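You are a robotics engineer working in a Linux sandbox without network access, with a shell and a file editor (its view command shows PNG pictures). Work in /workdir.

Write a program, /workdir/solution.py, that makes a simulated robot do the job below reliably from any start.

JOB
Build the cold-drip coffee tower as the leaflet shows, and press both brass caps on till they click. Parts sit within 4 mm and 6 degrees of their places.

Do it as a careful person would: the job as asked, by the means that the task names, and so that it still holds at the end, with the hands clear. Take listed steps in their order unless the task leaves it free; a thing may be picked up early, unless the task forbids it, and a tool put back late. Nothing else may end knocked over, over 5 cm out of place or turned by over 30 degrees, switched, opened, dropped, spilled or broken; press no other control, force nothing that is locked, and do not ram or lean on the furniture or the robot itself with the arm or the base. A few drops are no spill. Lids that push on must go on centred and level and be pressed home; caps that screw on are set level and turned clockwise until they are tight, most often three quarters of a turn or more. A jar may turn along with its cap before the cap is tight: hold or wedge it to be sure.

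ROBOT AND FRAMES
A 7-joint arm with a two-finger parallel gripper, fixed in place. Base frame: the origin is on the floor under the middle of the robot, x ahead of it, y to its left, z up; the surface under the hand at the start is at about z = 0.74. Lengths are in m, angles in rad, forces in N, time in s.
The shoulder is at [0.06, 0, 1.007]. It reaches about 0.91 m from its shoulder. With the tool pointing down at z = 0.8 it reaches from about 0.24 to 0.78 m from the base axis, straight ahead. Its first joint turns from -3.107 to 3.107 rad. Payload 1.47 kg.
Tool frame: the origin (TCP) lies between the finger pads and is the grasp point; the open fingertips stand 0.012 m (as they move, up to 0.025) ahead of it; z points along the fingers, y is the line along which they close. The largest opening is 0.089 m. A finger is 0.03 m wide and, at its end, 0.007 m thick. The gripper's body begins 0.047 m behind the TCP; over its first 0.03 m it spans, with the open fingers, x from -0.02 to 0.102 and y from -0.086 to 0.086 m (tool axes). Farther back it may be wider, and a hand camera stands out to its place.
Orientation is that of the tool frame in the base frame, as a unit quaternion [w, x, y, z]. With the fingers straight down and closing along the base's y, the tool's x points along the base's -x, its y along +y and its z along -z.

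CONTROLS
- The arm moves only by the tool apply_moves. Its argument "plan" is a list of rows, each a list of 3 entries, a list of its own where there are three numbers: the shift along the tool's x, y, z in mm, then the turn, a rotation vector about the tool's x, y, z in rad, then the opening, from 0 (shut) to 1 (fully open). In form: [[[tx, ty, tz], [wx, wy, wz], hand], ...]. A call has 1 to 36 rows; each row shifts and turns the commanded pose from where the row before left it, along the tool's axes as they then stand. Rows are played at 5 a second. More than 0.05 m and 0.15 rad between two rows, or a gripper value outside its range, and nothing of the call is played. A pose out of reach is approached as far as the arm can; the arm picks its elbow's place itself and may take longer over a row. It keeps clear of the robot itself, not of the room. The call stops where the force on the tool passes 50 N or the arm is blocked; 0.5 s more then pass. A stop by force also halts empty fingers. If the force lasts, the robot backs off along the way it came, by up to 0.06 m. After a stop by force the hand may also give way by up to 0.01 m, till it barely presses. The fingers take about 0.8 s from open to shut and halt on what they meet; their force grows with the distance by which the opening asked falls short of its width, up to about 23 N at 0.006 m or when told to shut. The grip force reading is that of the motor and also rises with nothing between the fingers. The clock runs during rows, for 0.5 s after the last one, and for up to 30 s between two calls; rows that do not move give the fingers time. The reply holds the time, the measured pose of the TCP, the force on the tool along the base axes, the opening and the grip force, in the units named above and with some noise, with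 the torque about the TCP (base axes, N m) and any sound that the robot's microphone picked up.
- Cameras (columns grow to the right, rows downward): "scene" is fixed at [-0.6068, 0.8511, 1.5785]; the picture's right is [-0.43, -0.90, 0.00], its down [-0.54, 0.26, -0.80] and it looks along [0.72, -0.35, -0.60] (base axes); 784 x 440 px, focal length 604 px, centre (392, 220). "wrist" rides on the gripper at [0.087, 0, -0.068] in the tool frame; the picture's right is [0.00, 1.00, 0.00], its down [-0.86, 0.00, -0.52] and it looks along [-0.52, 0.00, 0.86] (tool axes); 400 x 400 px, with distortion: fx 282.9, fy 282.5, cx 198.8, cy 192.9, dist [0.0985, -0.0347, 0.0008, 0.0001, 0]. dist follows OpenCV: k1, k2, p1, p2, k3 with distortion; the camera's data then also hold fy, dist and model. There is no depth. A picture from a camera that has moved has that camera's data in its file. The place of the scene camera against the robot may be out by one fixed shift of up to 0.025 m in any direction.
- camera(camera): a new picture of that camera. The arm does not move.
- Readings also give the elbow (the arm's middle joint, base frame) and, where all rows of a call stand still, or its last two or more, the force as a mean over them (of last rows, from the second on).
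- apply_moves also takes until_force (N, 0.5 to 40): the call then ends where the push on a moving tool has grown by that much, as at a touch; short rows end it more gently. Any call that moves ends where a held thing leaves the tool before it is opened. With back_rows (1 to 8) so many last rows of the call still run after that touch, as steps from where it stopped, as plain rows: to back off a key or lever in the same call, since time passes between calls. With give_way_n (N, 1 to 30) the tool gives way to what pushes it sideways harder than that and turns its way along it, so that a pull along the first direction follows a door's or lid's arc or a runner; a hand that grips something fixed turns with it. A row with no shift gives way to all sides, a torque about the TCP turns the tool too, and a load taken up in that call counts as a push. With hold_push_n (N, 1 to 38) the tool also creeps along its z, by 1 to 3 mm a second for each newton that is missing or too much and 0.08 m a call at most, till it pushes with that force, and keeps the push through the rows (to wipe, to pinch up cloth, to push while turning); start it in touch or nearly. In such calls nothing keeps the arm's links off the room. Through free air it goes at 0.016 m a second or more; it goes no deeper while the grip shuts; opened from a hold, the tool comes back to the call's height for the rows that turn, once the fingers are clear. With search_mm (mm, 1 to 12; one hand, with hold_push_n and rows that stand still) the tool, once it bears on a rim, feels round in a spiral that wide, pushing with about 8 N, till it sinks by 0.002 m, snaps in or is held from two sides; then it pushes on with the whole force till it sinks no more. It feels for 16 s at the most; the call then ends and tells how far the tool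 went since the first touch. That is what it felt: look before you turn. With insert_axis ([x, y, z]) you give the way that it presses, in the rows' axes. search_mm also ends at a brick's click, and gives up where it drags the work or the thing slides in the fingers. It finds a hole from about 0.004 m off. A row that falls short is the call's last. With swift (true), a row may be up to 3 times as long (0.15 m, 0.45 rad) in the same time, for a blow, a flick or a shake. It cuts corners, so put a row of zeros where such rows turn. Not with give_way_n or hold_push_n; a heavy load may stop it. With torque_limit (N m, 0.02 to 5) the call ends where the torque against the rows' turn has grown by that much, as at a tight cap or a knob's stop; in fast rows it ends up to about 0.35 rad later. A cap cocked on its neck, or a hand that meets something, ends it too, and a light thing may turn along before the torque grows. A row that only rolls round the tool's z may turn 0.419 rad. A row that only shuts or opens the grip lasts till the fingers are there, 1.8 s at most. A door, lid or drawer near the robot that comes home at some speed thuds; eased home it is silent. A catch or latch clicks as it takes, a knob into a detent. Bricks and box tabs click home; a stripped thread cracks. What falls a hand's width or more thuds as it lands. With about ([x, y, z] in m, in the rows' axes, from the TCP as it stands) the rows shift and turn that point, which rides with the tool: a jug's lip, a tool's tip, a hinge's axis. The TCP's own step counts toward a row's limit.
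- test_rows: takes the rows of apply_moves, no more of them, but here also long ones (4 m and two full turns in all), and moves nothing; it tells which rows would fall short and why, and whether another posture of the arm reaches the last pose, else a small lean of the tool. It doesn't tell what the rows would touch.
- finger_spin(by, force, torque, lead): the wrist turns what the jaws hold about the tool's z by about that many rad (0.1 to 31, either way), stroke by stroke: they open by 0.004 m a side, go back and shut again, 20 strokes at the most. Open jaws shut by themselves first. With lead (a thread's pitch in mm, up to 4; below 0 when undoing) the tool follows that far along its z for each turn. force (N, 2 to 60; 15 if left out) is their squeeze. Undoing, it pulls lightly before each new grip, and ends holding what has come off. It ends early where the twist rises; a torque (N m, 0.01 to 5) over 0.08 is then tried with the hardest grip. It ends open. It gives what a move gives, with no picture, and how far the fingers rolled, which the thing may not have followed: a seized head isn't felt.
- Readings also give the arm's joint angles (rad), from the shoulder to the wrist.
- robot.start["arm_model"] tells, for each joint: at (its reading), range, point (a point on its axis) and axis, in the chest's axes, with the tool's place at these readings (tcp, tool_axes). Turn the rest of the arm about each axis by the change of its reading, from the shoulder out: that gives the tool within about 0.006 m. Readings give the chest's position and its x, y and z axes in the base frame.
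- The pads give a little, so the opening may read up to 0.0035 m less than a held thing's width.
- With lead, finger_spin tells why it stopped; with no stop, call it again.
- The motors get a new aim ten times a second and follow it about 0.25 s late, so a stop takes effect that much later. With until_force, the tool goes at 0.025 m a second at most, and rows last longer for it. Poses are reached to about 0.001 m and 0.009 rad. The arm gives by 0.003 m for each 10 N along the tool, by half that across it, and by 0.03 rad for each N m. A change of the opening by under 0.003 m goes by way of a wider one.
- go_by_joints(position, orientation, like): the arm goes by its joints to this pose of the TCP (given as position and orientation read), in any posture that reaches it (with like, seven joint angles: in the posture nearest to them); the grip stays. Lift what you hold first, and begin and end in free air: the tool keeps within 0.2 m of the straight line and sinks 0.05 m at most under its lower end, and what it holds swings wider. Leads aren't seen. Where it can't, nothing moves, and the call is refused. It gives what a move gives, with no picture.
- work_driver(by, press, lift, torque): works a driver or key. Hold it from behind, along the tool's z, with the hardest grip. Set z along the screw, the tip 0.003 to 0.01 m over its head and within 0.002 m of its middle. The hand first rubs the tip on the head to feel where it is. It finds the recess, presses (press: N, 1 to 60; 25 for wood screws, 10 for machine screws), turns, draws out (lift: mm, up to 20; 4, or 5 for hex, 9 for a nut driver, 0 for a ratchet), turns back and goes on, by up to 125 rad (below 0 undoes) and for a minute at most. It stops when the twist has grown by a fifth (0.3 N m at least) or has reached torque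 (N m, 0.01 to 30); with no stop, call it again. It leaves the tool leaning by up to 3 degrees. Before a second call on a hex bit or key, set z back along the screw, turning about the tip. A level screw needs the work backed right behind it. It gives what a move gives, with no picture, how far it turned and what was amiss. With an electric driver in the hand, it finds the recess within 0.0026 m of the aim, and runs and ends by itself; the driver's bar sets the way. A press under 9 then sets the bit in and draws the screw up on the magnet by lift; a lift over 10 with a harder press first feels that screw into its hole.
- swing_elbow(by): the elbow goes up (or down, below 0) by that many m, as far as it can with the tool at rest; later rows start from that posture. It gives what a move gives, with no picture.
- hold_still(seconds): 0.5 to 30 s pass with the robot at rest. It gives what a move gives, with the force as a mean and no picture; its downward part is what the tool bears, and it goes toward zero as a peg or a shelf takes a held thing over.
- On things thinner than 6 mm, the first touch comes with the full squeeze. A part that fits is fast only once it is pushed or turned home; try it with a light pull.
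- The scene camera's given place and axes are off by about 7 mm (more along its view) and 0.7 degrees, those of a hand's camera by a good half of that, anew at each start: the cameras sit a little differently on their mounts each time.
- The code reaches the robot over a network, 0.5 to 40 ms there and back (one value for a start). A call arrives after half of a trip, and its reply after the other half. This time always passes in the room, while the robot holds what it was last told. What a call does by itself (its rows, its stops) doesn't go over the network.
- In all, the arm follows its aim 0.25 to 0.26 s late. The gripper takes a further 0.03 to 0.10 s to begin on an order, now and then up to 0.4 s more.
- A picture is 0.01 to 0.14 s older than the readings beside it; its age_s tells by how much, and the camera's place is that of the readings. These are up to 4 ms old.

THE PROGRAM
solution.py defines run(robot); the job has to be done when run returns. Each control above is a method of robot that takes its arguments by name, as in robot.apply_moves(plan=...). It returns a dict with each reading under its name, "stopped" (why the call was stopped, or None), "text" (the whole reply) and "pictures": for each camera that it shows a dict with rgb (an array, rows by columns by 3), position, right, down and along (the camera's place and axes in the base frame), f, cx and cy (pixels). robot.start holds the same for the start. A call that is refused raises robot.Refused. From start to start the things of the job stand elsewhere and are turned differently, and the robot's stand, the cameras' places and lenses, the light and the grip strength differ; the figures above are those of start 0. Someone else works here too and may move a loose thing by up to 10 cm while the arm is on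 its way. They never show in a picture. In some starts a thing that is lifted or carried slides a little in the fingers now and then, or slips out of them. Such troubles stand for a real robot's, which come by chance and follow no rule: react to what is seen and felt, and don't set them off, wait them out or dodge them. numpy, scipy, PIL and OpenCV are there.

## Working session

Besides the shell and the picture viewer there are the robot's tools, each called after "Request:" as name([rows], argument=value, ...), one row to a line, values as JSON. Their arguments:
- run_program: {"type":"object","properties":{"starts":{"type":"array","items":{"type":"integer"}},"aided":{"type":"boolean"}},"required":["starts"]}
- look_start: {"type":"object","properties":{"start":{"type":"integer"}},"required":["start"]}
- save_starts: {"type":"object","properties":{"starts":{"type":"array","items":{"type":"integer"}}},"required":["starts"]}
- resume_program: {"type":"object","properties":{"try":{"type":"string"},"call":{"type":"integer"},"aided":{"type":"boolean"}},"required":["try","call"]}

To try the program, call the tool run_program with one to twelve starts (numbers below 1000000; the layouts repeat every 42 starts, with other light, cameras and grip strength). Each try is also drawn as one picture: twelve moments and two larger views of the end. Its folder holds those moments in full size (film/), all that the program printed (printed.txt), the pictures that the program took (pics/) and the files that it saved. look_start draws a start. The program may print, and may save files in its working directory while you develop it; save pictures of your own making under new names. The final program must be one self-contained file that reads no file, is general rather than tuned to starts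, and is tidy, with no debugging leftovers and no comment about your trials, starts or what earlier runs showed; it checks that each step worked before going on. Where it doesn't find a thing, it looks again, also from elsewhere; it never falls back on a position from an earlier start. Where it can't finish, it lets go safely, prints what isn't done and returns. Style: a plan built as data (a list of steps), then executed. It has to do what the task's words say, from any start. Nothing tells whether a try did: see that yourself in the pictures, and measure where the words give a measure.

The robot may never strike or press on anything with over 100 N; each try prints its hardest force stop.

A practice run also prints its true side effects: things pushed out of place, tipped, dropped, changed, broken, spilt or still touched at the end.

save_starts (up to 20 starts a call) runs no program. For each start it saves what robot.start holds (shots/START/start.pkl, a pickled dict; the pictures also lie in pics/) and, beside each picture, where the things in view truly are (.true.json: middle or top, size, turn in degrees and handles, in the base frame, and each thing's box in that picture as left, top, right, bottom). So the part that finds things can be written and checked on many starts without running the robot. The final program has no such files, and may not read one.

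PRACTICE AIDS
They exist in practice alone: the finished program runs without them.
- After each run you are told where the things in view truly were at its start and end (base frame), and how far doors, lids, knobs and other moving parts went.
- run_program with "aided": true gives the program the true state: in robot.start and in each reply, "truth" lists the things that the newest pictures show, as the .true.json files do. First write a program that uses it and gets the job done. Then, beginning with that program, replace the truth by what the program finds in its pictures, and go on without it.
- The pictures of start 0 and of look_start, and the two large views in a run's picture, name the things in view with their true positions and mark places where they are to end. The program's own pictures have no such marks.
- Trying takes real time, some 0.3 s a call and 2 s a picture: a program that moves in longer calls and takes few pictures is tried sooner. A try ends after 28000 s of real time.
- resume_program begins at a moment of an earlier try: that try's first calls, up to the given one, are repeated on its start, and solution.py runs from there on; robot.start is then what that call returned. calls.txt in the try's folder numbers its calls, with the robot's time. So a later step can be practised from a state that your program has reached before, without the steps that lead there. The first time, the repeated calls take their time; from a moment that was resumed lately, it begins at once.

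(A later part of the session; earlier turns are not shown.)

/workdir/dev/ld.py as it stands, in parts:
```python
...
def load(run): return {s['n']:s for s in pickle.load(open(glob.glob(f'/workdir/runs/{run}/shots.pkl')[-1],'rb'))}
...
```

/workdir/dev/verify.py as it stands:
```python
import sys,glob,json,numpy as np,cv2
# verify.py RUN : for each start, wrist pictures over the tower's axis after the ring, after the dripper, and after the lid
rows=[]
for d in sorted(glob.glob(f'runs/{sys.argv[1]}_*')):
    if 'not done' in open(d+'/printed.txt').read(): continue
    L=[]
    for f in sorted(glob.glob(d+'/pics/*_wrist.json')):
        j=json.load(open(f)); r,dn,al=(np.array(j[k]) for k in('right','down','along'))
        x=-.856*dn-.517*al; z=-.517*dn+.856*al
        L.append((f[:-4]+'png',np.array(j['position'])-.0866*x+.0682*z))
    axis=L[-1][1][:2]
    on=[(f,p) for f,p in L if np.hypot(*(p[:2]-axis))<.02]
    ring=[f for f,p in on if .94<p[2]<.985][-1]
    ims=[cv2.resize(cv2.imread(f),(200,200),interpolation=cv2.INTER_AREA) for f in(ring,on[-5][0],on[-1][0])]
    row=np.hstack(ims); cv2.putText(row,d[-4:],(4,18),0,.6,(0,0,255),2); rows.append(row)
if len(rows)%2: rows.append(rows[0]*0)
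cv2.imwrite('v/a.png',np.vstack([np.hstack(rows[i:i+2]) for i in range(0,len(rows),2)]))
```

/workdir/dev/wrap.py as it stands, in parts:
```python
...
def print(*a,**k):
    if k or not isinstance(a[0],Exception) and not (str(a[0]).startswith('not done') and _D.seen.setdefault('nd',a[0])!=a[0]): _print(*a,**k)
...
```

View /workdir/v/a.png

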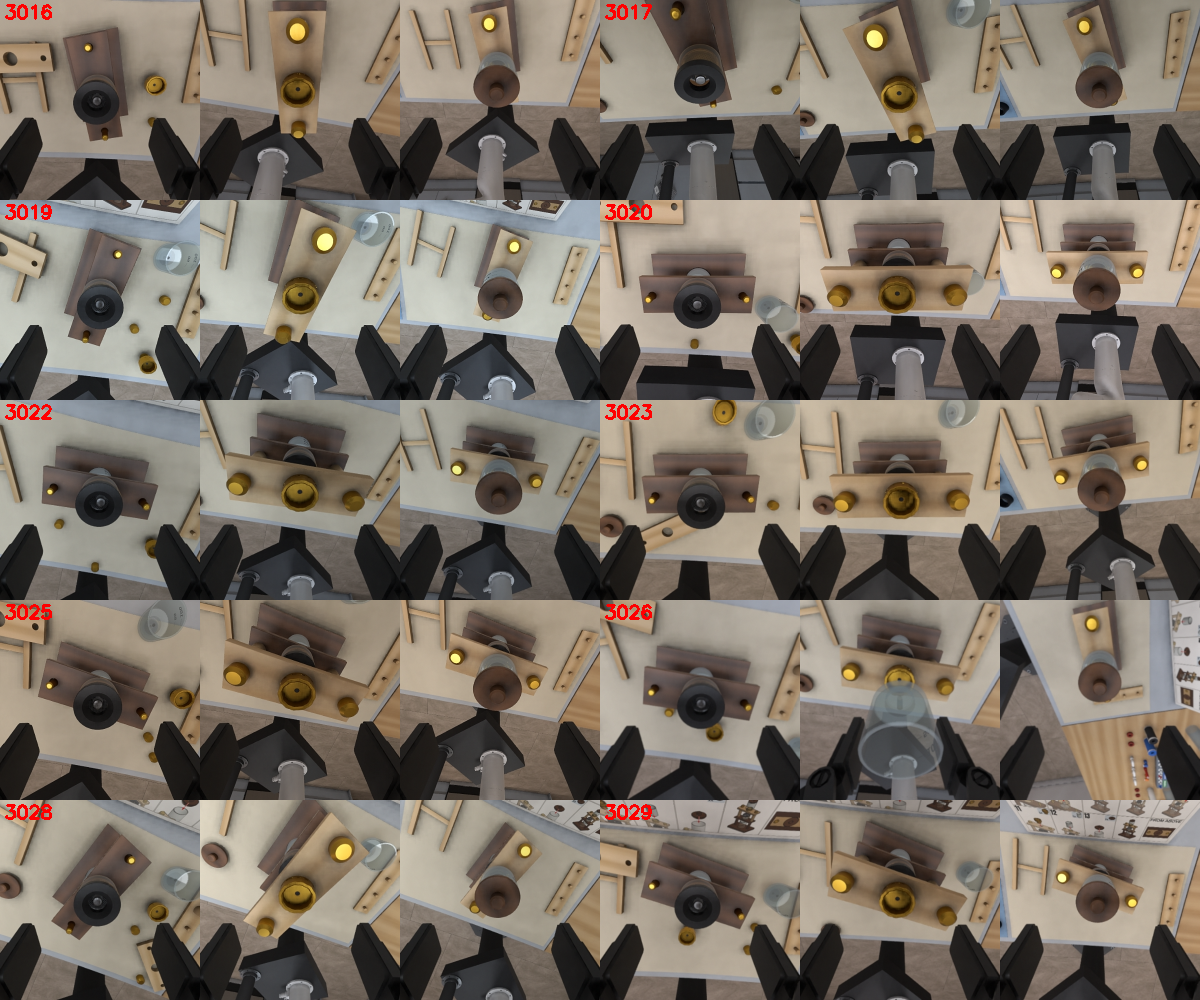

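```bash
cd /workdir; export OMP_NUM_THREADS=1; sed -n '/^SHAPES/,/^}/p' src/a_data.py; python - <<'E'
import glob,pickle,numpy as np,collections
np.set_printoptions(precision=2,suppress=True)
R=collections.defaultdict(list)
on={'coffee beaker':'tower base','dark shelf':'tower base','grounds cup':'dark shelf','mesh filter':'grounds cup','drip ring':'grounds cup','pale shelf':'tower base','brass dripper':'pale shelf','water flask':'brass dripper','flask lid':'water flask'}
for f in sorted(glob.glob('runs/0[1-4]*/shots.pkl'))[-70:]:
    try: S=pickle.load(open(f,'rb'))
    except Exception as e: continue
    last={}
    for s in S:
        for x in s['truth'] or []: last[x['name']]=np.array(x['centre'])
    if 'flask lid' not in last or last['flask lid'][2]<1.03: continue
    for n,u in on.items():
        a=(last[n]-last['tower base'])[:2]*1000; b=(last[n]-last[u])[:2]*1000
        if np.hypot(*a)<8: R[n].append((np.hypot(*a),np.hypot(*b)))
for n,v in R.items():
    v=np.array(v); print(f'{n:14s}',len(v),'from base rms/max',np.sqrt((v[:,0]**2).mean()).round(2),v[:,0].max().round(2),' from under',np.sqrt((v[:,1]**2).mean()).round(2),v[:,1].max().round(2))
E
```

```text
SHAPES = {
    "base": Shape(boxes=((0, 95, 55, 24),), drums=((-66, 5, 24, 46), (66, 5, 24, 46)),
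                  rims=((0, 29.25, 24),)),
    "rack": Shape(boxes=((-45, 80, 5, 12), (45, 80, 5, 12), (0, 5, 40, 10))),
    "peg board": Shape(boxes=((0, 95, 24, 8),), drums=tuple((x, 4, 8, 22) for x in (-75, -25, 25, 75))),
    "leaflet": leaflet_shape(),
    "beaker": Shape(drums=((0, 28, 0, 78),), rims=((0, 28, 78), (0, 25.4, 78.3), (0, 26.2, 0)), bore=25.5,
                    hold=Hold(56, 54, 0, 78), swatches=(Swatch(12, 30, (-0.1, 0.12, -0.15)),)),
    "dark post": post_shape(10.8, 88, 120, tint=(0.2, -0.12, -1.0)),
    "pale post": post_shape(11, 80, 102, tint=(0.15, -0.19, -0.42)),
    "dark shelf": shelf_shape(21, tint=(0.18, -0.04, -0.6)),
    "pale shelf": shelf_shape(14, tint=(0.1, -0.15, 0.0)),
    "grounds cup": Shape(drums=((0, 28, 18, 54), (0, 20, 0, 18)), bore=25.5,
                         rims=((0, 28, 54), (0, 25.4, 54.2), (0, 25.2, 23.5), (0, 20, 18), (0, 3, 23)),
                         hold=Hold(56, 30, 21, 54), swatches=(Swatch(14, 28, (0.19, -0.27, -0.42)),)),
    "mesh filter": Shape(drums=((0, 23.4, 0, 2.6), (0, 3, 2.6, 19), (0, 6.5, 19, 30)),
                         rims=((0, 23.4, 3), (0, 6.4, 19)),
                         hold=Hold(13, 19, 4, 29), swatches=(Swatch(16, 2, (-0.06, 0.14, -0.17)),)),
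    "drip ring": Shape(drums=((0, 28, 6, 16), (0, 24, 0, 6)), socket=18,
                       rims=((0, 27.8, 16), (0, 18, 16.3), (0, 28, 6)),
                       hold=Hold(56, 7.5, 6.5, 16), swatches=(Swatch(23, 16, (-0.06, 0.14, -0.95)),)),
    "brass cap": Shape(drums=((0, 11, 0, 12.6), (0, 7, 12.6, 17)), rims=((0, 11, 0.4), (0, 11, 12.6), (0, 7, 17)),
                       socket=6, count=2,
                       hold=Hold(22, 3.5, 2.5, 12.6), swatches=(Swatch(5, 8, (0.19, -0.87, -0.25)),)),
    "dripper": Shape(drums=((0, 20.8, 20, 36), (0, 12.3, 0, 20)),
                     rims=((0, 20.7, 36), (0, 17.7, 36.2), (0, 20.8, 20)),
                     hold=Hold(41.5, 23, 22, 36), swatches=(Swatch(12, 28, (0.19, -0.9, -0.3)),)),
    "water flask": Shape(drums=((0, 29, 14, 74), (0, 16, 0, 14)), bore=26.5,
                         rims=((0, 29, 74), (0, 26.5, 74.2), (0, 26.3, 19.3), (0, 16, 14), (0, 3, 19)),
                         hold=Hold(58, 50, 15, 74), swatches=(Swatch(12, 35, (-0.09, 0.1, -0.15)),)),
    "flask lid": Shape(drums=((0, 29, 6, 12), (0, 9, 12, 28), (0, 25, 0, 6)),
                       rims=((0, 29, 12.2), (0, 28.9, 6.6), (0, 9, 26.2), (0, 9, 13.4), (0, 7, 28)),
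                       hold=Hold(18, 16, 15, 26), swatches=(Swatch(20, 12, (0.155, -0.01, -0.6)),)),
}
coffee beaker  49 from base rms/max 1.0 2.0  from under 1.0 2.0
dark shelf     49 from base rms/max 0.89 1.41  from under 0.89 1.41
grounds cup    49 from base rms/max 1.28 2.0  from under 1.02 2.0
mesh filter    49 from base rms/max 1.6 3.0  from under 1.12 2.24
drip ring      49 from base rms/max 1.41 3.0  from under 0.82 1.41
pale shelf     49 from base rms/max 1.0 2.24  from under 1.0 2.24
brass dripper  49 from base rms/max 1.25 2.24  from under 0.87 1.41
water flask    49 from base rms/max 1.42 3.0  from under 0.82 1.41
flask lid      49 from base rms/max 1.53 3.0  from under 0.85 1.41
```

Request:
run_program(starts=[3031,3032,3033,3034,3035,3036,3037,3039,3040,3041])

```text
start 3031: the program ran to its end; ended at 605 s after 322 calls; force stops 0; side effects: none; picture: runs/046_start3031/film.png
truly, at the start (base frame, m): tower base middle [0.292, 0.576, 0.764], turned -45.0 degrees; coffee beaker middle [0.015, 0.556, 0.781], turned -26.0 degrees; dark post middle [0.388, 0.33, 0.809], turned -50.0 degrees; pale post middle [0.465, 0.395, 0.8], turned -50.0 degrees; dark post middle [0.426, 0.363, 0.809], turned -50.0 degrees; pale post middle [0.503, 0.427, 0.8], turned -50.0 degrees; dark shelf middle [0.066, 0.672, 0.759], turned -40.0 degrees; pale shelf middle [0.173, 0.748, 0.759], turned -49.0 degrees; grounds cup middle [0.106, 0.448, 0.769], turned 153.0 degrees; mesh filter middle [0.36, 0.438, 0.756], turned -167.0 degrees; drip ring middle [0.338, 0.219, 0.75], turned 152.0 degrees; brass dripper middle [0.589, 0.553, 0.758], turned 147.0 degrees; water flask middle [0.273, 0.368, 0.779], turned -161.0 degrees; flask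 lid middle [-0.038, 0.644, 0.755], turned -67.0 degrees; brass cap middle [0.127, 0.548, 0.75], turned 94.0 degrees; brass cap middle [0.302, 0.276, 0.75], turned -178.0 degrees
truly, at the end (base frame, m): tower base middle [0.292, 0.576, 0.764], turned -45.0 degrees; coffee beaker middle [0.292, 0.576, 0.798], turned -51.0 degrees; dark post middle [0.339, 0.53, 0.826], turned -35.0 degrees; pale post middle [0.338, 0.53, 0.916], turned -24.0 degrees; dark post middle [0.246, 0.623, 0.826], turned -15.0 degrees; pale post middle [0.246, 0.623, 0.916], turned -15.0 degrees; dark shelf middle [0.293, 0.577, 0.859], turned 135.0 degrees; pale shelf middle [0.293, 0.576, 0.951], turned -45.0 degrees; grounds cup middle [0.293, 0.578, 0.874], turned 138.0 degrees; drip ring middle [0.292, 0.579, 0.903], turned 178.0 degrees; brass dripper middle [0.292, 0.576, 0.955], turned -139.0 degrees; water flask middle [0.292, 0.576, 0.998], turned -146.0 degrees; flask lid middle [0.291, 0.576, 1.042], turned -2.0 degrees; brass cap middle [0.246, 0.623, 0.966], turned 99.0 degrees; brass cap middle [0.338, 0.53, 0.966], turned -173.0 degrees

start 3032: the program ran to its end; ended at 723 s after 377 calls; force stops 0; side effects: none; picture: runs/046_start3032/film.png
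truly, at the start (base frame, m): tower base middle [0.4, 0.495, 0.764], turned -43.0 degrees; coffee beaker middle [0.219, 0.526, 0.781], turned 22.0 degrees; dark post middle [0.546, 0.299, 0.809], turned -48.0 degrees; pale post middle [0.621, 0.365, 0.8], turned -48.0 degrees; dark post middle [0.583, 0.332, 0.809], turned -48.0 degrees; pale post middle [0.658, 0.398, 0.8], turned -48.0 degrees; dark shelf middle [0.248, 0.651, 0.759], turned -36.0 degrees; pale shelf middle [0.405, 0.694, 0.755], turned 142.0 degrees; grounds cup middle [0.464, 0.216, 0.769], turned -101.0 degrees; mesh filter middle [0.295, 0.446, 0.756], turned -171.0 degrees; drip ring middle [0.377, 0.36, 0.75], turned -45.0 degrees; brass dripper middle [0.611, 0.462, 0.76], turned -49.0 degrees; water flask middle [0.479, 0.337, 0.779], turned 125.0 degrees; flask lid middle [0.17, 0.595, 0.755], turned -45.0 degrees; brass cap middle [0.492, 0.551, 0.75], turned -178.0 degrees; brass cap middle [0.322, 0.286, 0.75], turned 169.0 degrees
truly, at the end (base frame, m): tower base middle [0.4, 0.495, 0.764], turned -43.0 degrees; coffee beaker middle [0.4, 0.495, 0.798], turned 9.0 degrees; dark post middle [0.448, 0.45, 0.826], turned -31.0 degrees; pale post middle [0.351, 0.54, 0.916], turned -51.0 degrees; dark post middle [0.351, 0.54, 0.826], turned -21.0 degrees; pale post middle [0.448, 0.45, 0.916], turned -31.0 degrees; dark shelf middle [0.399, 0.495, 0.859], turned 137.0 degrees; pale shelf middle [0.4, 0.494, 0.951], turned 137.0 degrees; grounds cup middle [0.399, 0.494, 0.874], turned -84.0 degrees; drip ring middle [0.399, 0.494, 0.903], turned 12.0 degrees; brass dripper middle [0.4, 0.494, 0.955], turned 128.0 degrees; water flask middle [0.4, 0.494, 0.998], turned 122.0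 degrees; flask lid middle [0.4, 0.494, 1.042], turned -47.0 degrees; brass cap middle [0.448, 0.45, 0.966], turned 17.0 degrees; brass cap middle [0.351, 0.54, 0.966], turned -174.0 degrees
the brass cap has slipped off the pads

start 3033: the program ran to its end; ended at 944 s after 449 calls; force stops 0; side effects: none; picture: runs/046_start3033/film.png
truly, at the start (base frame, m): tower base middle [0.298, 0.538, 0.764], turned -38.0 degrees; coffee beaker middle [0.289, 0.36, 0.781], turned -62.0 degrees; dark post middle [0.464, 0.332, 0.809], turned -49.0 degrees; pale post middle [0.539, 0.398, 0.8], turned -49.0 degrees; dark post middle [0.501, 0.365, 0.809], turned -49.0 degrees; pale post middle [0.576, 0.431, 0.8], turned -49.0 degrees; dark shelf middle [0.142, 0.695, 0.759], turned -46.0 degrees; pale shelf middle [0.209, 0.759, 0.759], turned -46.0 degrees; grounds cup middle [0.167, 0.452, 0.769], turned 36.0 degrees; mesh filter middle [0.378, 0.676, 0.756], turned 27.0 degrees; drip ring middle [0.395, 0.278, 0.75], turned -127.0 degrees; brass dripper middle [0.107, 0.533, 0.76], turned 137.0 degrees; water flask middle [0.427, 0.403, 0.779], turned 34.0 degrees; flask lid middle [0.053, 0.662, 0.755], turned -124.0 degrees; brass cap middle [0.233, 0.329, 0.75], turned 135.0 degrees; brass cap middle [0.327, 0.258, 0.75], turned 108.0 degrees
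truly, at the end (base frame, m): tower base middle [0.298, 0.538, 0.764], turned -38.0 degrees; coffee beaker middle [0.298, 0.537, 0.798], turned -60.0 degrees; dark post middle [0.246, 0.578, 0.826], turned -16.0 degrees; pale post middle [0.246, 0.578, 0.916], turned -56.0 degrees; pale post middle [0.35, 0.497, 0.916], turned -147.0 degrees; dark shelf middle [0.297, 0.538, 0.859], turned 142.0 degrees; pale shelf middle [0.298, 0.537, 0.951], turned -38.0 degrees; grounds cup middle [0.297, 0.537, 0.874], turned -2.0 degrees; drip ring middle [0.297, 0.538, 0.903], turned -106.0 degrees; brass dripper middle [0.298, 0.538, 0.955], turned 30.0 degrees; water flask middle [0.297, 0.537, 0.998], turned 74.0 degrees; flask lid middle [0.297, 0.538, 1.042], turned -77.0 degrees; brass cap middle [0.35, 0.497, 0.966], turned 137.0 degrees; brass cap middle [0.246, 0.578, 0.966], turned 140.0 degrees
the arm was stopped on its way: stopped in row 9: the held thing left the tool; the commanded pose is now the measured one
the flask lid has slipped off the pads

start 3034: the program ran to its end; ended at 589 s after 318 calls; force stops 0; side effects: none; picture: runs/046_start3034/film.png
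truly, at the start (base frame, m): tower base middle [0.308, 0.47, 0.764], turned -45.0 degrees; coffee beaker middle [0.188, 0.333, 0.781], turned 37.0 degrees; dark post middle [0.478, 0.27, 0.809], turned -44.0 degrees; pale post middle [0.548, 0.342, 0.8], turned -44.0 degrees; dark post middle [0.513, 0.306, 0.809], turned -44.0 degrees; pale post middle [0.583, 0.378, 0.8], turned -44.0 degrees; dark shelf middle [0.092, 0.567, 0.747], turned 136.0 degrees; pale shelf middle [0.217, 0.698, 0.759], turned 128.0 degrees; grounds cup middle [0.115, 0.412, 0.769], turned 91.0 degrees; mesh filter middle [0.236, 0.397, 0.756], turned -73.0 degrees; drip ring middle [0.288, 0.284, 0.75], turned -72.0 degrees; brass dripper middle [0.364, 0.199, 0.76], turned -111.0 degrees; water flask middle [0.317, 0.607, 0.779], turned 54.0 degrees; flask lid middle [0.027, 0.512, 0.755], turned 163.0 degrees; brass cap middle [0.437, 0.397, 0.75], turned 53.0 degrees; brass cap middle [0.396, 0.337, 0.75], turned 84.0 degrees
truly, at the end (base frame, m): tower base middle [0.308, 0.47, 0.764], turned -45.0 degrees; coffee beaker middle [0.307, 0.47, 0.798], turned 32.0 degrees; dark post middle [0.354, 0.424, 0.826], turned -19.0 degrees; pale post middle [0.261, 0.517, 0.916], turned -49.0 degrees; dark post middle [0.261, 0.517, 0.826], turned -9.0 degrees; pale post middle [0.354, 0.424, 0.916], turned -139.0 degrees; dark shelf middle [0.307, 0.471, 0.859], turned -45.0 degrees; pale shelf middle [0.307, 0.47, 0.951], turned 135.0 degrees; grounds cup middle [0.308, 0.471, 0.874], turned 77.0 degrees; drip ring middle [0.308, 0.47, 0.903], turned -57.0 degrees; brass dripper middle [0.307, 0.472, 0.955], turned -77.0 degrees; water flask middle [0.307, 0.471, 0.998], turned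 -70.0 degrees; flask lid middle [0.306, 0.471, 1.042], turned 149.0 degrees; brass cap middle [0.354, 0.424, 0.966], turned 128.0 degrees; brass cap middle [0.261, 0.517, 0.966], turned 178.0 degrees
the flask lid is not where it was

start 3035: the program ran to its end; ended at 495 s after 295 calls; force stops 0; side effects: none; picture: runs/046_start3035/film.png
truly, at the start (base frame, m): tower base middle [0.324, 0.479, 0.764], turned -50.0 degrees; coffee beaker middle [0.077, 0.48, 0.781], turned -102.0 degrees; dark post middle [0.439, 0.275, 0.809], turned -41.0 degrees; pale post middle [0.505, 0.35, 0.8], turned -41.0 degrees; dark post middle [0.472, 0.312, 0.809], turned -41.0 degrees; pale post middle [0.539, 0.387, 0.8], turned -41.0 degrees; dark shelf middle [0.135, 0.602, 0.759], turned 99.0 degrees; pale shelf middle [0.206, 0.685, 0.759], turned -48.0 degrees; grounds cup middle [0.201, 0.414, 0.769], turned -63.0 degrees; mesh filter middle [0.215, 0.315, 0.756], turned 148.0 degrees; drip ring middle [0.363, 0.189, 0.75], turned 109.0 degrees; brass dripper middle [0.499, 0.229, 0.759], turned -78.0 degrees; water flask middle [0.656, 0.386, 0.777], turned 75.0 degrees; flask lid middle [-0.001, 0.553, 0.755], turned -47.0 degrees; brass cap middle [0.262, 0.359, 0.75], turned 37.0 degrees; brass cap middle [0.46, 0.393, 0.75], turned -27.0 degrees
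truly, at the end (base frame, m): tower base middle [0.324, 0.479, 0.764], turned -50.0 degrees; coffee beaker middle [0.324, 0.48, 0.798], turned -131.0 degrees; dark post middle [0.366, 0.429, 0.826], turned -31.0 degrees; pale post middle [0.281, 0.53, 0.916], turned -11.0 degrees; dark post middle [0.281, 0.53, 0.826], turned -10.0 degrees; pale post middle [0.366, 0.429, 0.916], turned -11.0 degrees; dark shelf middle [0.324, 0.48, 0.859], turned 130.0 degrees; pale shelf middle [0.323, 0.48, 0.951], turned 130.0 degrees; grounds cup middle [0.324, 0.481, 0.874], turned -103.0 degrees; drip ring middle [0.324, 0.481, 0.903], turned 139.0 degrees; brass dripper middle [0.323, 0.48, 0.955], turned -46.0 degrees; water flask middle [0.323, 0.48, 0.998], turned 95.0 degrees; flask lid middle [0.323, 0.48, 1.042], turned 3.0 degrees; brass cap middle [0.366, 0.429, 0.966], turned 67.0 degrees; brass cap middle [0.281, 0.53, 0.966], turned 42.0 degrees

start 3036: the program ran to its end; ended at 510 s after 296 calls; force stops 0; side effects: none; picture: runs/046_start3036/film.png
truly, at the start (base frame, m): tower base middle [0.405, 0.472, 0.764], turned -44.0 degrees; coffee beaker middle [0.063, 0.496, 0.78], turned 48.0 degrees; dark post middle [0.528, 0.337, 0.809], turned -53.0 degrees; pale post middle [0.608, 0.396, 0.8], turned -53.0 degrees; dark post middle [0.568, 0.367, 0.809], turned -53.0 degrees; pale post middle [0.648, 0.426, 0.8], turned -53.0 degrees; dark shelf middle [0.221, 0.619, 0.759], turned -43.0 degrees; pale shelf middle [0.284, 0.686, 0.759], turned -43.0 degrees; grounds cup middle [0.206, 0.429, 0.769], turned 62.0 degrees; mesh filter middle [0.445, 0.293, 0.756], turned -176.0 degrees; drip ring middle [0.309, 0.302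, 0.75], turned 152.0 degrees; brass dripper middle [0.474, 0.562, 0.76], turned 174.0 degrees; water flask middle [0.402, 0.211, 0.779], turned -114.0 degrees; flask lid middle [0.162, 0.528, 0.755], turned -99.0 degrees; brass cap middle [0.314, 0.402, 0.75], turned -157.0 degrees; brass cap middle [0.242, 0.361, 0.75], turned -177.0 degrees
truly, at the end (base frame, m): tower base middle [0.405, 0.472, 0.764], turned -44.0 degrees; coffee beaker middle [0.405, 0.472, 0.798], turned 73.0 degrees; dark post middle [0.358, 0.518, 0.826], turned -37.0 degrees; pale post middle [0.357, 0.519, 0.916], turned -68.0 degrees; dark post middle [0.452, 0.426, 0.826], turned -48.0 degrees; pale post middle [0.452, 0.426, 0.916], turned -48.0 degrees; dark shelf middle [0.404, 0.472, 0.859], turned 136.0 degrees; pale shelf middle [0.405, 0.472, 0.951], turned 136.0 degrees; grounds cup middle [0.404, 0.473, 0.874], turned 47.0 degrees; drip ring middle [0.404, 0.473, 0.903], turned 157.0 degrees; brass dripper middle [0.404, 0.472, 0.955], turned 153.0 degrees; water flask middle [0.404, 0.472, 0.998], turned -89.0 degrees; flask lid middle [0.404, 0.472, 1.042], turned -113.0 degrees; brass cap middle [0.452, 0.426, 0.966], turned 59.0 degrees; brass cap middle [0.357, 0.519, 0.966], turned 169.0 degrees

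start 3037: the program ran to its end; ended at 505 s after 295 calls; force stops 0; side effects: none; picture: runs/046_start3037/film.png
truly, at the start (base frame, m): tower base middle [0.328, 0.44, 0.764], turned -141.0 degrees; coffee beaker middle [0.121, 0.418, 0.781], turned 0.0 degrees; dark post middle [0.509, 0.216, 0.809], turned -46.0 degrees; pale post middle [0.582, 0.286, 0.8], turned -46.0 degrees; dark post middle [0.545, 0.251, 0.809], turned -46.0 degrees; pale post middle [0.618, 0.32, 0.8], turned -46.0 degrees; dark shelf middle [0.198, 0.572, 0.759], turned -70.0 degrees; pale shelf middle [0.27, 0.657, 0.757], turned 132.0 degrees; grounds cup middle [0.166, 0.333, 0.769], turned -136.0 degrees; mesh filter middle [0.259, 0.294, 0.756], turned 159.0 degrees; drip ring middle [0.331, 0.205, 0.75], turned 112.0 degrees; brass dripper middle [0.414, 0.371, 0.76], turned -52.0 degrees; water flask middle [0.42, 0.27, 0.779], turned -145.0 degrees; flask lid middle [0.045, 0.516, 0.755], turned 69.0 degrees; brass cap middle [0.395, 0.123, 0.75], turned -142.0 degrees; brass cap middle [0.464, 0.175, 0.75], turned -85.0 degrees
truly, at the end (base frame, m): tower base middle [0.328, 0.44, 0.764], turned -141.0 degrees; coffee beaker middle [0.328, 0.441, 0.798], turned -21.0 degrees; dark post middle [0.276, 0.399, 0.826], turned -17.0 degrees; pale post middle [0.38, 0.481, 0.916], turned -48.0 degrees; dark post middle [0.38, 0.481, 0.826], turned -8.0 degrees; pale post middle [0.277, 0.399, 0.916], turned -137.0 degrees; dark shelf middle [0.328, 0.44, 0.859], turned -142.0 degrees; pale shelf middle [0.329, 0.44, 0.951], turned -142.0 degrees; grounds cup middle [0.329, 0.441, 0.874], turned -158.0 degrees; drip ring middle [0.329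, 0.441, 0.903], turned 131.0 degrees; brass dripper middle [0.329, 0.44, 0.955], turned 26.0 degrees; water flask middle [0.328, 0.44, 0.998], turned -126.0 degrees; flask lid middle [0.329, 0.441, 1.042], turned 107.0 degrees; brass cap middle [0.38, 0.481, 0.966], turned -93.0 degrees; brass cap middle [0.277, 0.399, 0.966], turned -97.0 degrees

start 3039: the program ran to its end; ended at 668 s after 351 calls; force stops 0; side effects: none; picture: runs/046_start3039/film.png
truly, at the start (base frame, m): tower base middle [0.378, 0.541, 0.764], turned -45.0 degrees; coffee beaker middle [0.202, 0.486, 0.781], turned 121.0 degrees; dark post middle [0.511, 0.302, 0.809], turned -46.0 degrees; pale post middle [0.583, 0.371, 0.8], turned -46.0 degrees; dark post middle [0.547, 0.336, 0.809], turned -46.0 degrees; pale post middle [0.619, 0.406, 0.8], turned -46.0 degrees; dark shelf middle [0.216, 0.677, 0.759], turned 166.0 degrees; pale shelf middle [0.406, 0.675, 0.754], turned -48.0 degrees; grounds cup middle [0.222, 0.372, 0.767], turned 15.0 degrees; mesh filter middle [0.481, 0.397, 0.756], turned 74.0 degrees; drip ring middle [0.306, 0.441, 0.75], turned 140.0 degrees; brass dripper middle [0.489, 0.575, 0.76], turned 121.0 degrees; water flask middle [0.559, 0.461, 0.779], turned -25.0 degrees; flask lid middle [0.103, 0.575, 0.755], turned -110.0 degrees; brass cap middle [0.356, 0.327, 0.75], turned 164.0 degrees; brass cap middle [0.436, 0.31, 0.75], turned 75.0 degrees
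truly, at the end (base frame, m): tower base middle [0.378, 0.541, 0.764], turned -45.0 degrees; coffee beaker middle [0.379, 0.541, 0.798], turned 106.0 degrees; dark post middle [0.331, 0.587, 0.826], turned 19.0 degrees; pale post middle [0.332, 0.588, 0.916], turned -51.0 degrees; dark post middle [0.425, 0.494, 0.826], turned -21.0 degrees; pale post middle [0.424, 0.494, 0.916], turned -111.0 degrees; dark shelf middle [0.379, 0.541, 0.859], turned -45.0 degrees; pale shelf middle [0.377, 0.541, 0.951], turned 135.0 degrees; grounds cup middle [0.379, 0.54, 0.874], turned 0.0 degrees; drip ring middle [0.378, 0.541, 0.903], turned 94.0 degrees; brass dripper middle [0.377, 0.54, 0.955], turned 86.0 degrees; water flask middle [0.378, 0.54, 0.998], turned 100.0 degrees; flask lid middle [0.378, 0.54, 1.042], turned -96.0 degrees; brass cap middle [0.332, 0.588, 0.966], turned 179.0 degrees; brass cap middle [0.424, 0.494, 0.966], turned 91.0 degrees

start 3040: the program ran to its end; ended at 604 s after 323 calls; force stops 0; side effects: none; picture: runs/046_start3040/film.png
truly, at the start (base frame, m): tower base middle [0.431, 0.549, 0.764], turned -142.0 degrees; coffee beaker middle [0.213, 0.539, 0.781], turned -30.0 degrees; dark post middle [0.504, 0.237, 0.809], turned -38.0 degrees; pale post middle [0.566, 0.315, 0.8], turned -38.0 degrees; dark post middle [0.535, 0.276, 0.809], turned -38.0 degrees; pale post middle [0.597, 0.355, 0.8], turned -38.0 degrees; dark shelf middle [0.309, 0.692, 0.759], turned -53.0 degrees; pale shelf middle [0.382, 0.747, 0.759], turned -53.0 degrees; grounds cup middle [0.282, 0.484, 0.769], turned -37.0 degrees; mesh filter middle [0.328, 0.417, 0.756], turned -54.0 degrees; drip ring middle [0.401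, 0.345, 0.75], turned -159.0 degrees; brass dripper middle [0.633, 0.468, 0.76], turned -73.0 degrees; water flask middle [0.51, 0.38, 0.779], turned -45.0 degrees; flask lid middle [0.189, 0.657, 0.755], turned -102.0 degrees; brass cap middle [0.488, 0.468, 0.75], turned -79.0 degrees; brass cap middle [0.581, 0.231, 0.749], turned -21.0 degrees
truly, at the end (base frame, m): tower base middle [0.431, 0.55, 0.764], turned -142.0 degrees; coffee beaker middle [0.432, 0.55, 0.798], turned -42.0 degrees; dark post middle [0.378, 0.509, 0.826], turned -11.0 degrees; pale post middle [0.483, 0.59, 0.916], turned -11.0 degrees; dark post middle [0.483, 0.59, 0.826], turned -12.0 degrees; pale post middle [0.378, 0.509, 0.916], turned -31.0 degrees; dark shelf middle [0.431, 0.55, 0.859], turned -142.0 degrees; pale shelf middle [0.431, 0.549, 0.951], turned -142.0 degrees; grounds cup middle [0.43, 0.551, 0.874], turned -49.0 degrees; drip ring middle [0.431, 0.551, 0.903], turned -152.0 degrees; brass dripper middle [0.431, 0.55, 0.955], turned -55.0 degrees; water flask middle [0.431, 0.55, 0.998], turned -47.0 degrees; flask lid middle [0.431, 0.549, 1.042], turned -54.0 degrees; brass cap middle [0.378, 0.509, 0.966], turned 3.0 degrees; brass cap middle [0.483, 0.59, 0.966], turned -3.0 degrees

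start 3041: the program ran to its end; ended at 594 s after 323 calls; force stops 0; side effects: none; picture: runs/046_start3041/film.png
truly, at the start (base frame, m): tower base middle [0.297, 0.47, 0.764], turned -46.0 degrees; coffee beaker middle [0.126, 0.545, 0.781], turned 136.0 degrees; dark post middle [0.437, 0.316, 0.809], turned -44.0 degrees; pale post middle [0.507, 0.388, 0.8], turned -44.0 degrees; dark post middle [0.472, 0.352, 0.809], turned -44.0 degrees; pale post middle [0.541, 0.424, 0.8], turned -44.0 degrees; dark shelf middle [0.15, 0.68, 0.759], turned -58.0 degrees; pale shelf middle [0.228, 0.729, 0.759], turned -58.0 degrees; grounds cup middle [0.143, 0.409, 0.769], turned -53.0 degrees; mesh filter middle [0.178, 0.308, 0.756], turned -13.0 degrees; drip ring middle [0.238, 0.384, 0.75], turned -134.0 degrees; brass dripper middle [0.398, 0.568, 0.76], turned -101.0 degrees; water flask middle [0.321, 0.623, 0.779], turned -39.0 degrees; flask lid middle [0.072, 0.619, 0.755], turned -52.0 degrees; brass cap middle [0.277, 0.268, 0.75], turned 154.0 degrees; brass cap middle [0.348, 0.287, 0.75], turned 124.0 degrees
truly, at the end (base frame, m): tower base middle [0.297, 0.47, 0.764], turned -46.0 degrees; coffee beaker middle [0.297, 0.47, 0.798], turned 119.0 degrees; dark post middle [0.251, 0.517, 0.826], turned -10.0 degrees; pale post middle [0.251, 0.517, 0.916], turned -29.0 degrees; dark post middle [0.342, 0.422, 0.826], turned -30.0 degrees; pale post middle [0.342, 0.422, 0.916], turned -130.0 degrees; dark shelf middle [0.297, 0.47, 0.859], turned 133.0 degrees; pale shelf middle [0.296, 0.47, 0.951], turned -46.0 degrees; grounds cup middle [0.297, 0.469, 0.874], turned -69.0 degrees; drip ring middle [0.298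, 0.469, 0.903], turned 110.0 degrees; brass dripper middle [0.296, 0.47, 0.955], turned -177.0 degrees; water flask middle [0.296, 0.471, 0.998], turned -175.0 degrees; flask lid middle [0.296, 0.471, 1.042], turned -78.0 degrees; brass cap middle [0.251, 0.517, 0.966], turned 157.0 degrees; brass cap middle [0.342, 0.422, 0.966], turned 128.0 degrees
```

```bash
cd /workdir; python dev/verify.py 046; cmp solution.py final_v045.py && cmp solution.py runs/046_start3041/solution.py && echo same; grep -c -E "slipped|left the tool" runs/04[56]_*/printed.txt | grep -v ":0"; echo; grep -c -E "not where it was|not as it was" runs/04[56]_*/printed.txt | grep -v ":0"; grep -l "not done" runs/04[56]_*/printed.txt
```

```text
same
runs/045_start3017/printed.txt:1
runs/045_start3029/printed.txt:2
runs/046_start3032/printed.txt:1
runs/046_start3033/printed.txt:2

runs/045_start3017/printed.txt:2
runs/045_start3020/printed.txt:1
runs/045_start3022/printed.txt:1
runs/045_start3026/printed.txt:1
runs/046_start3034/printed.txt:1
```

View /workdir/v/a.png

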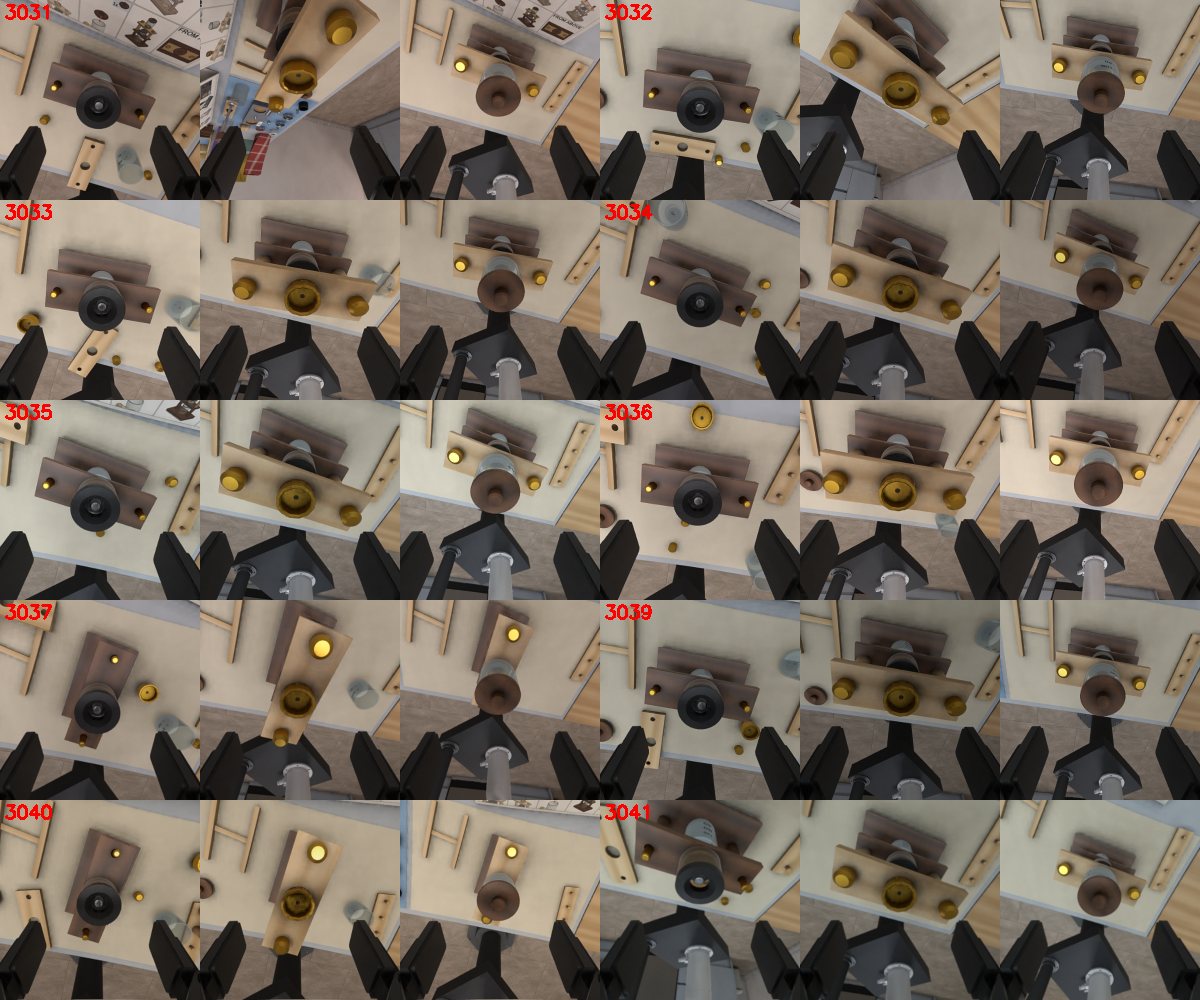

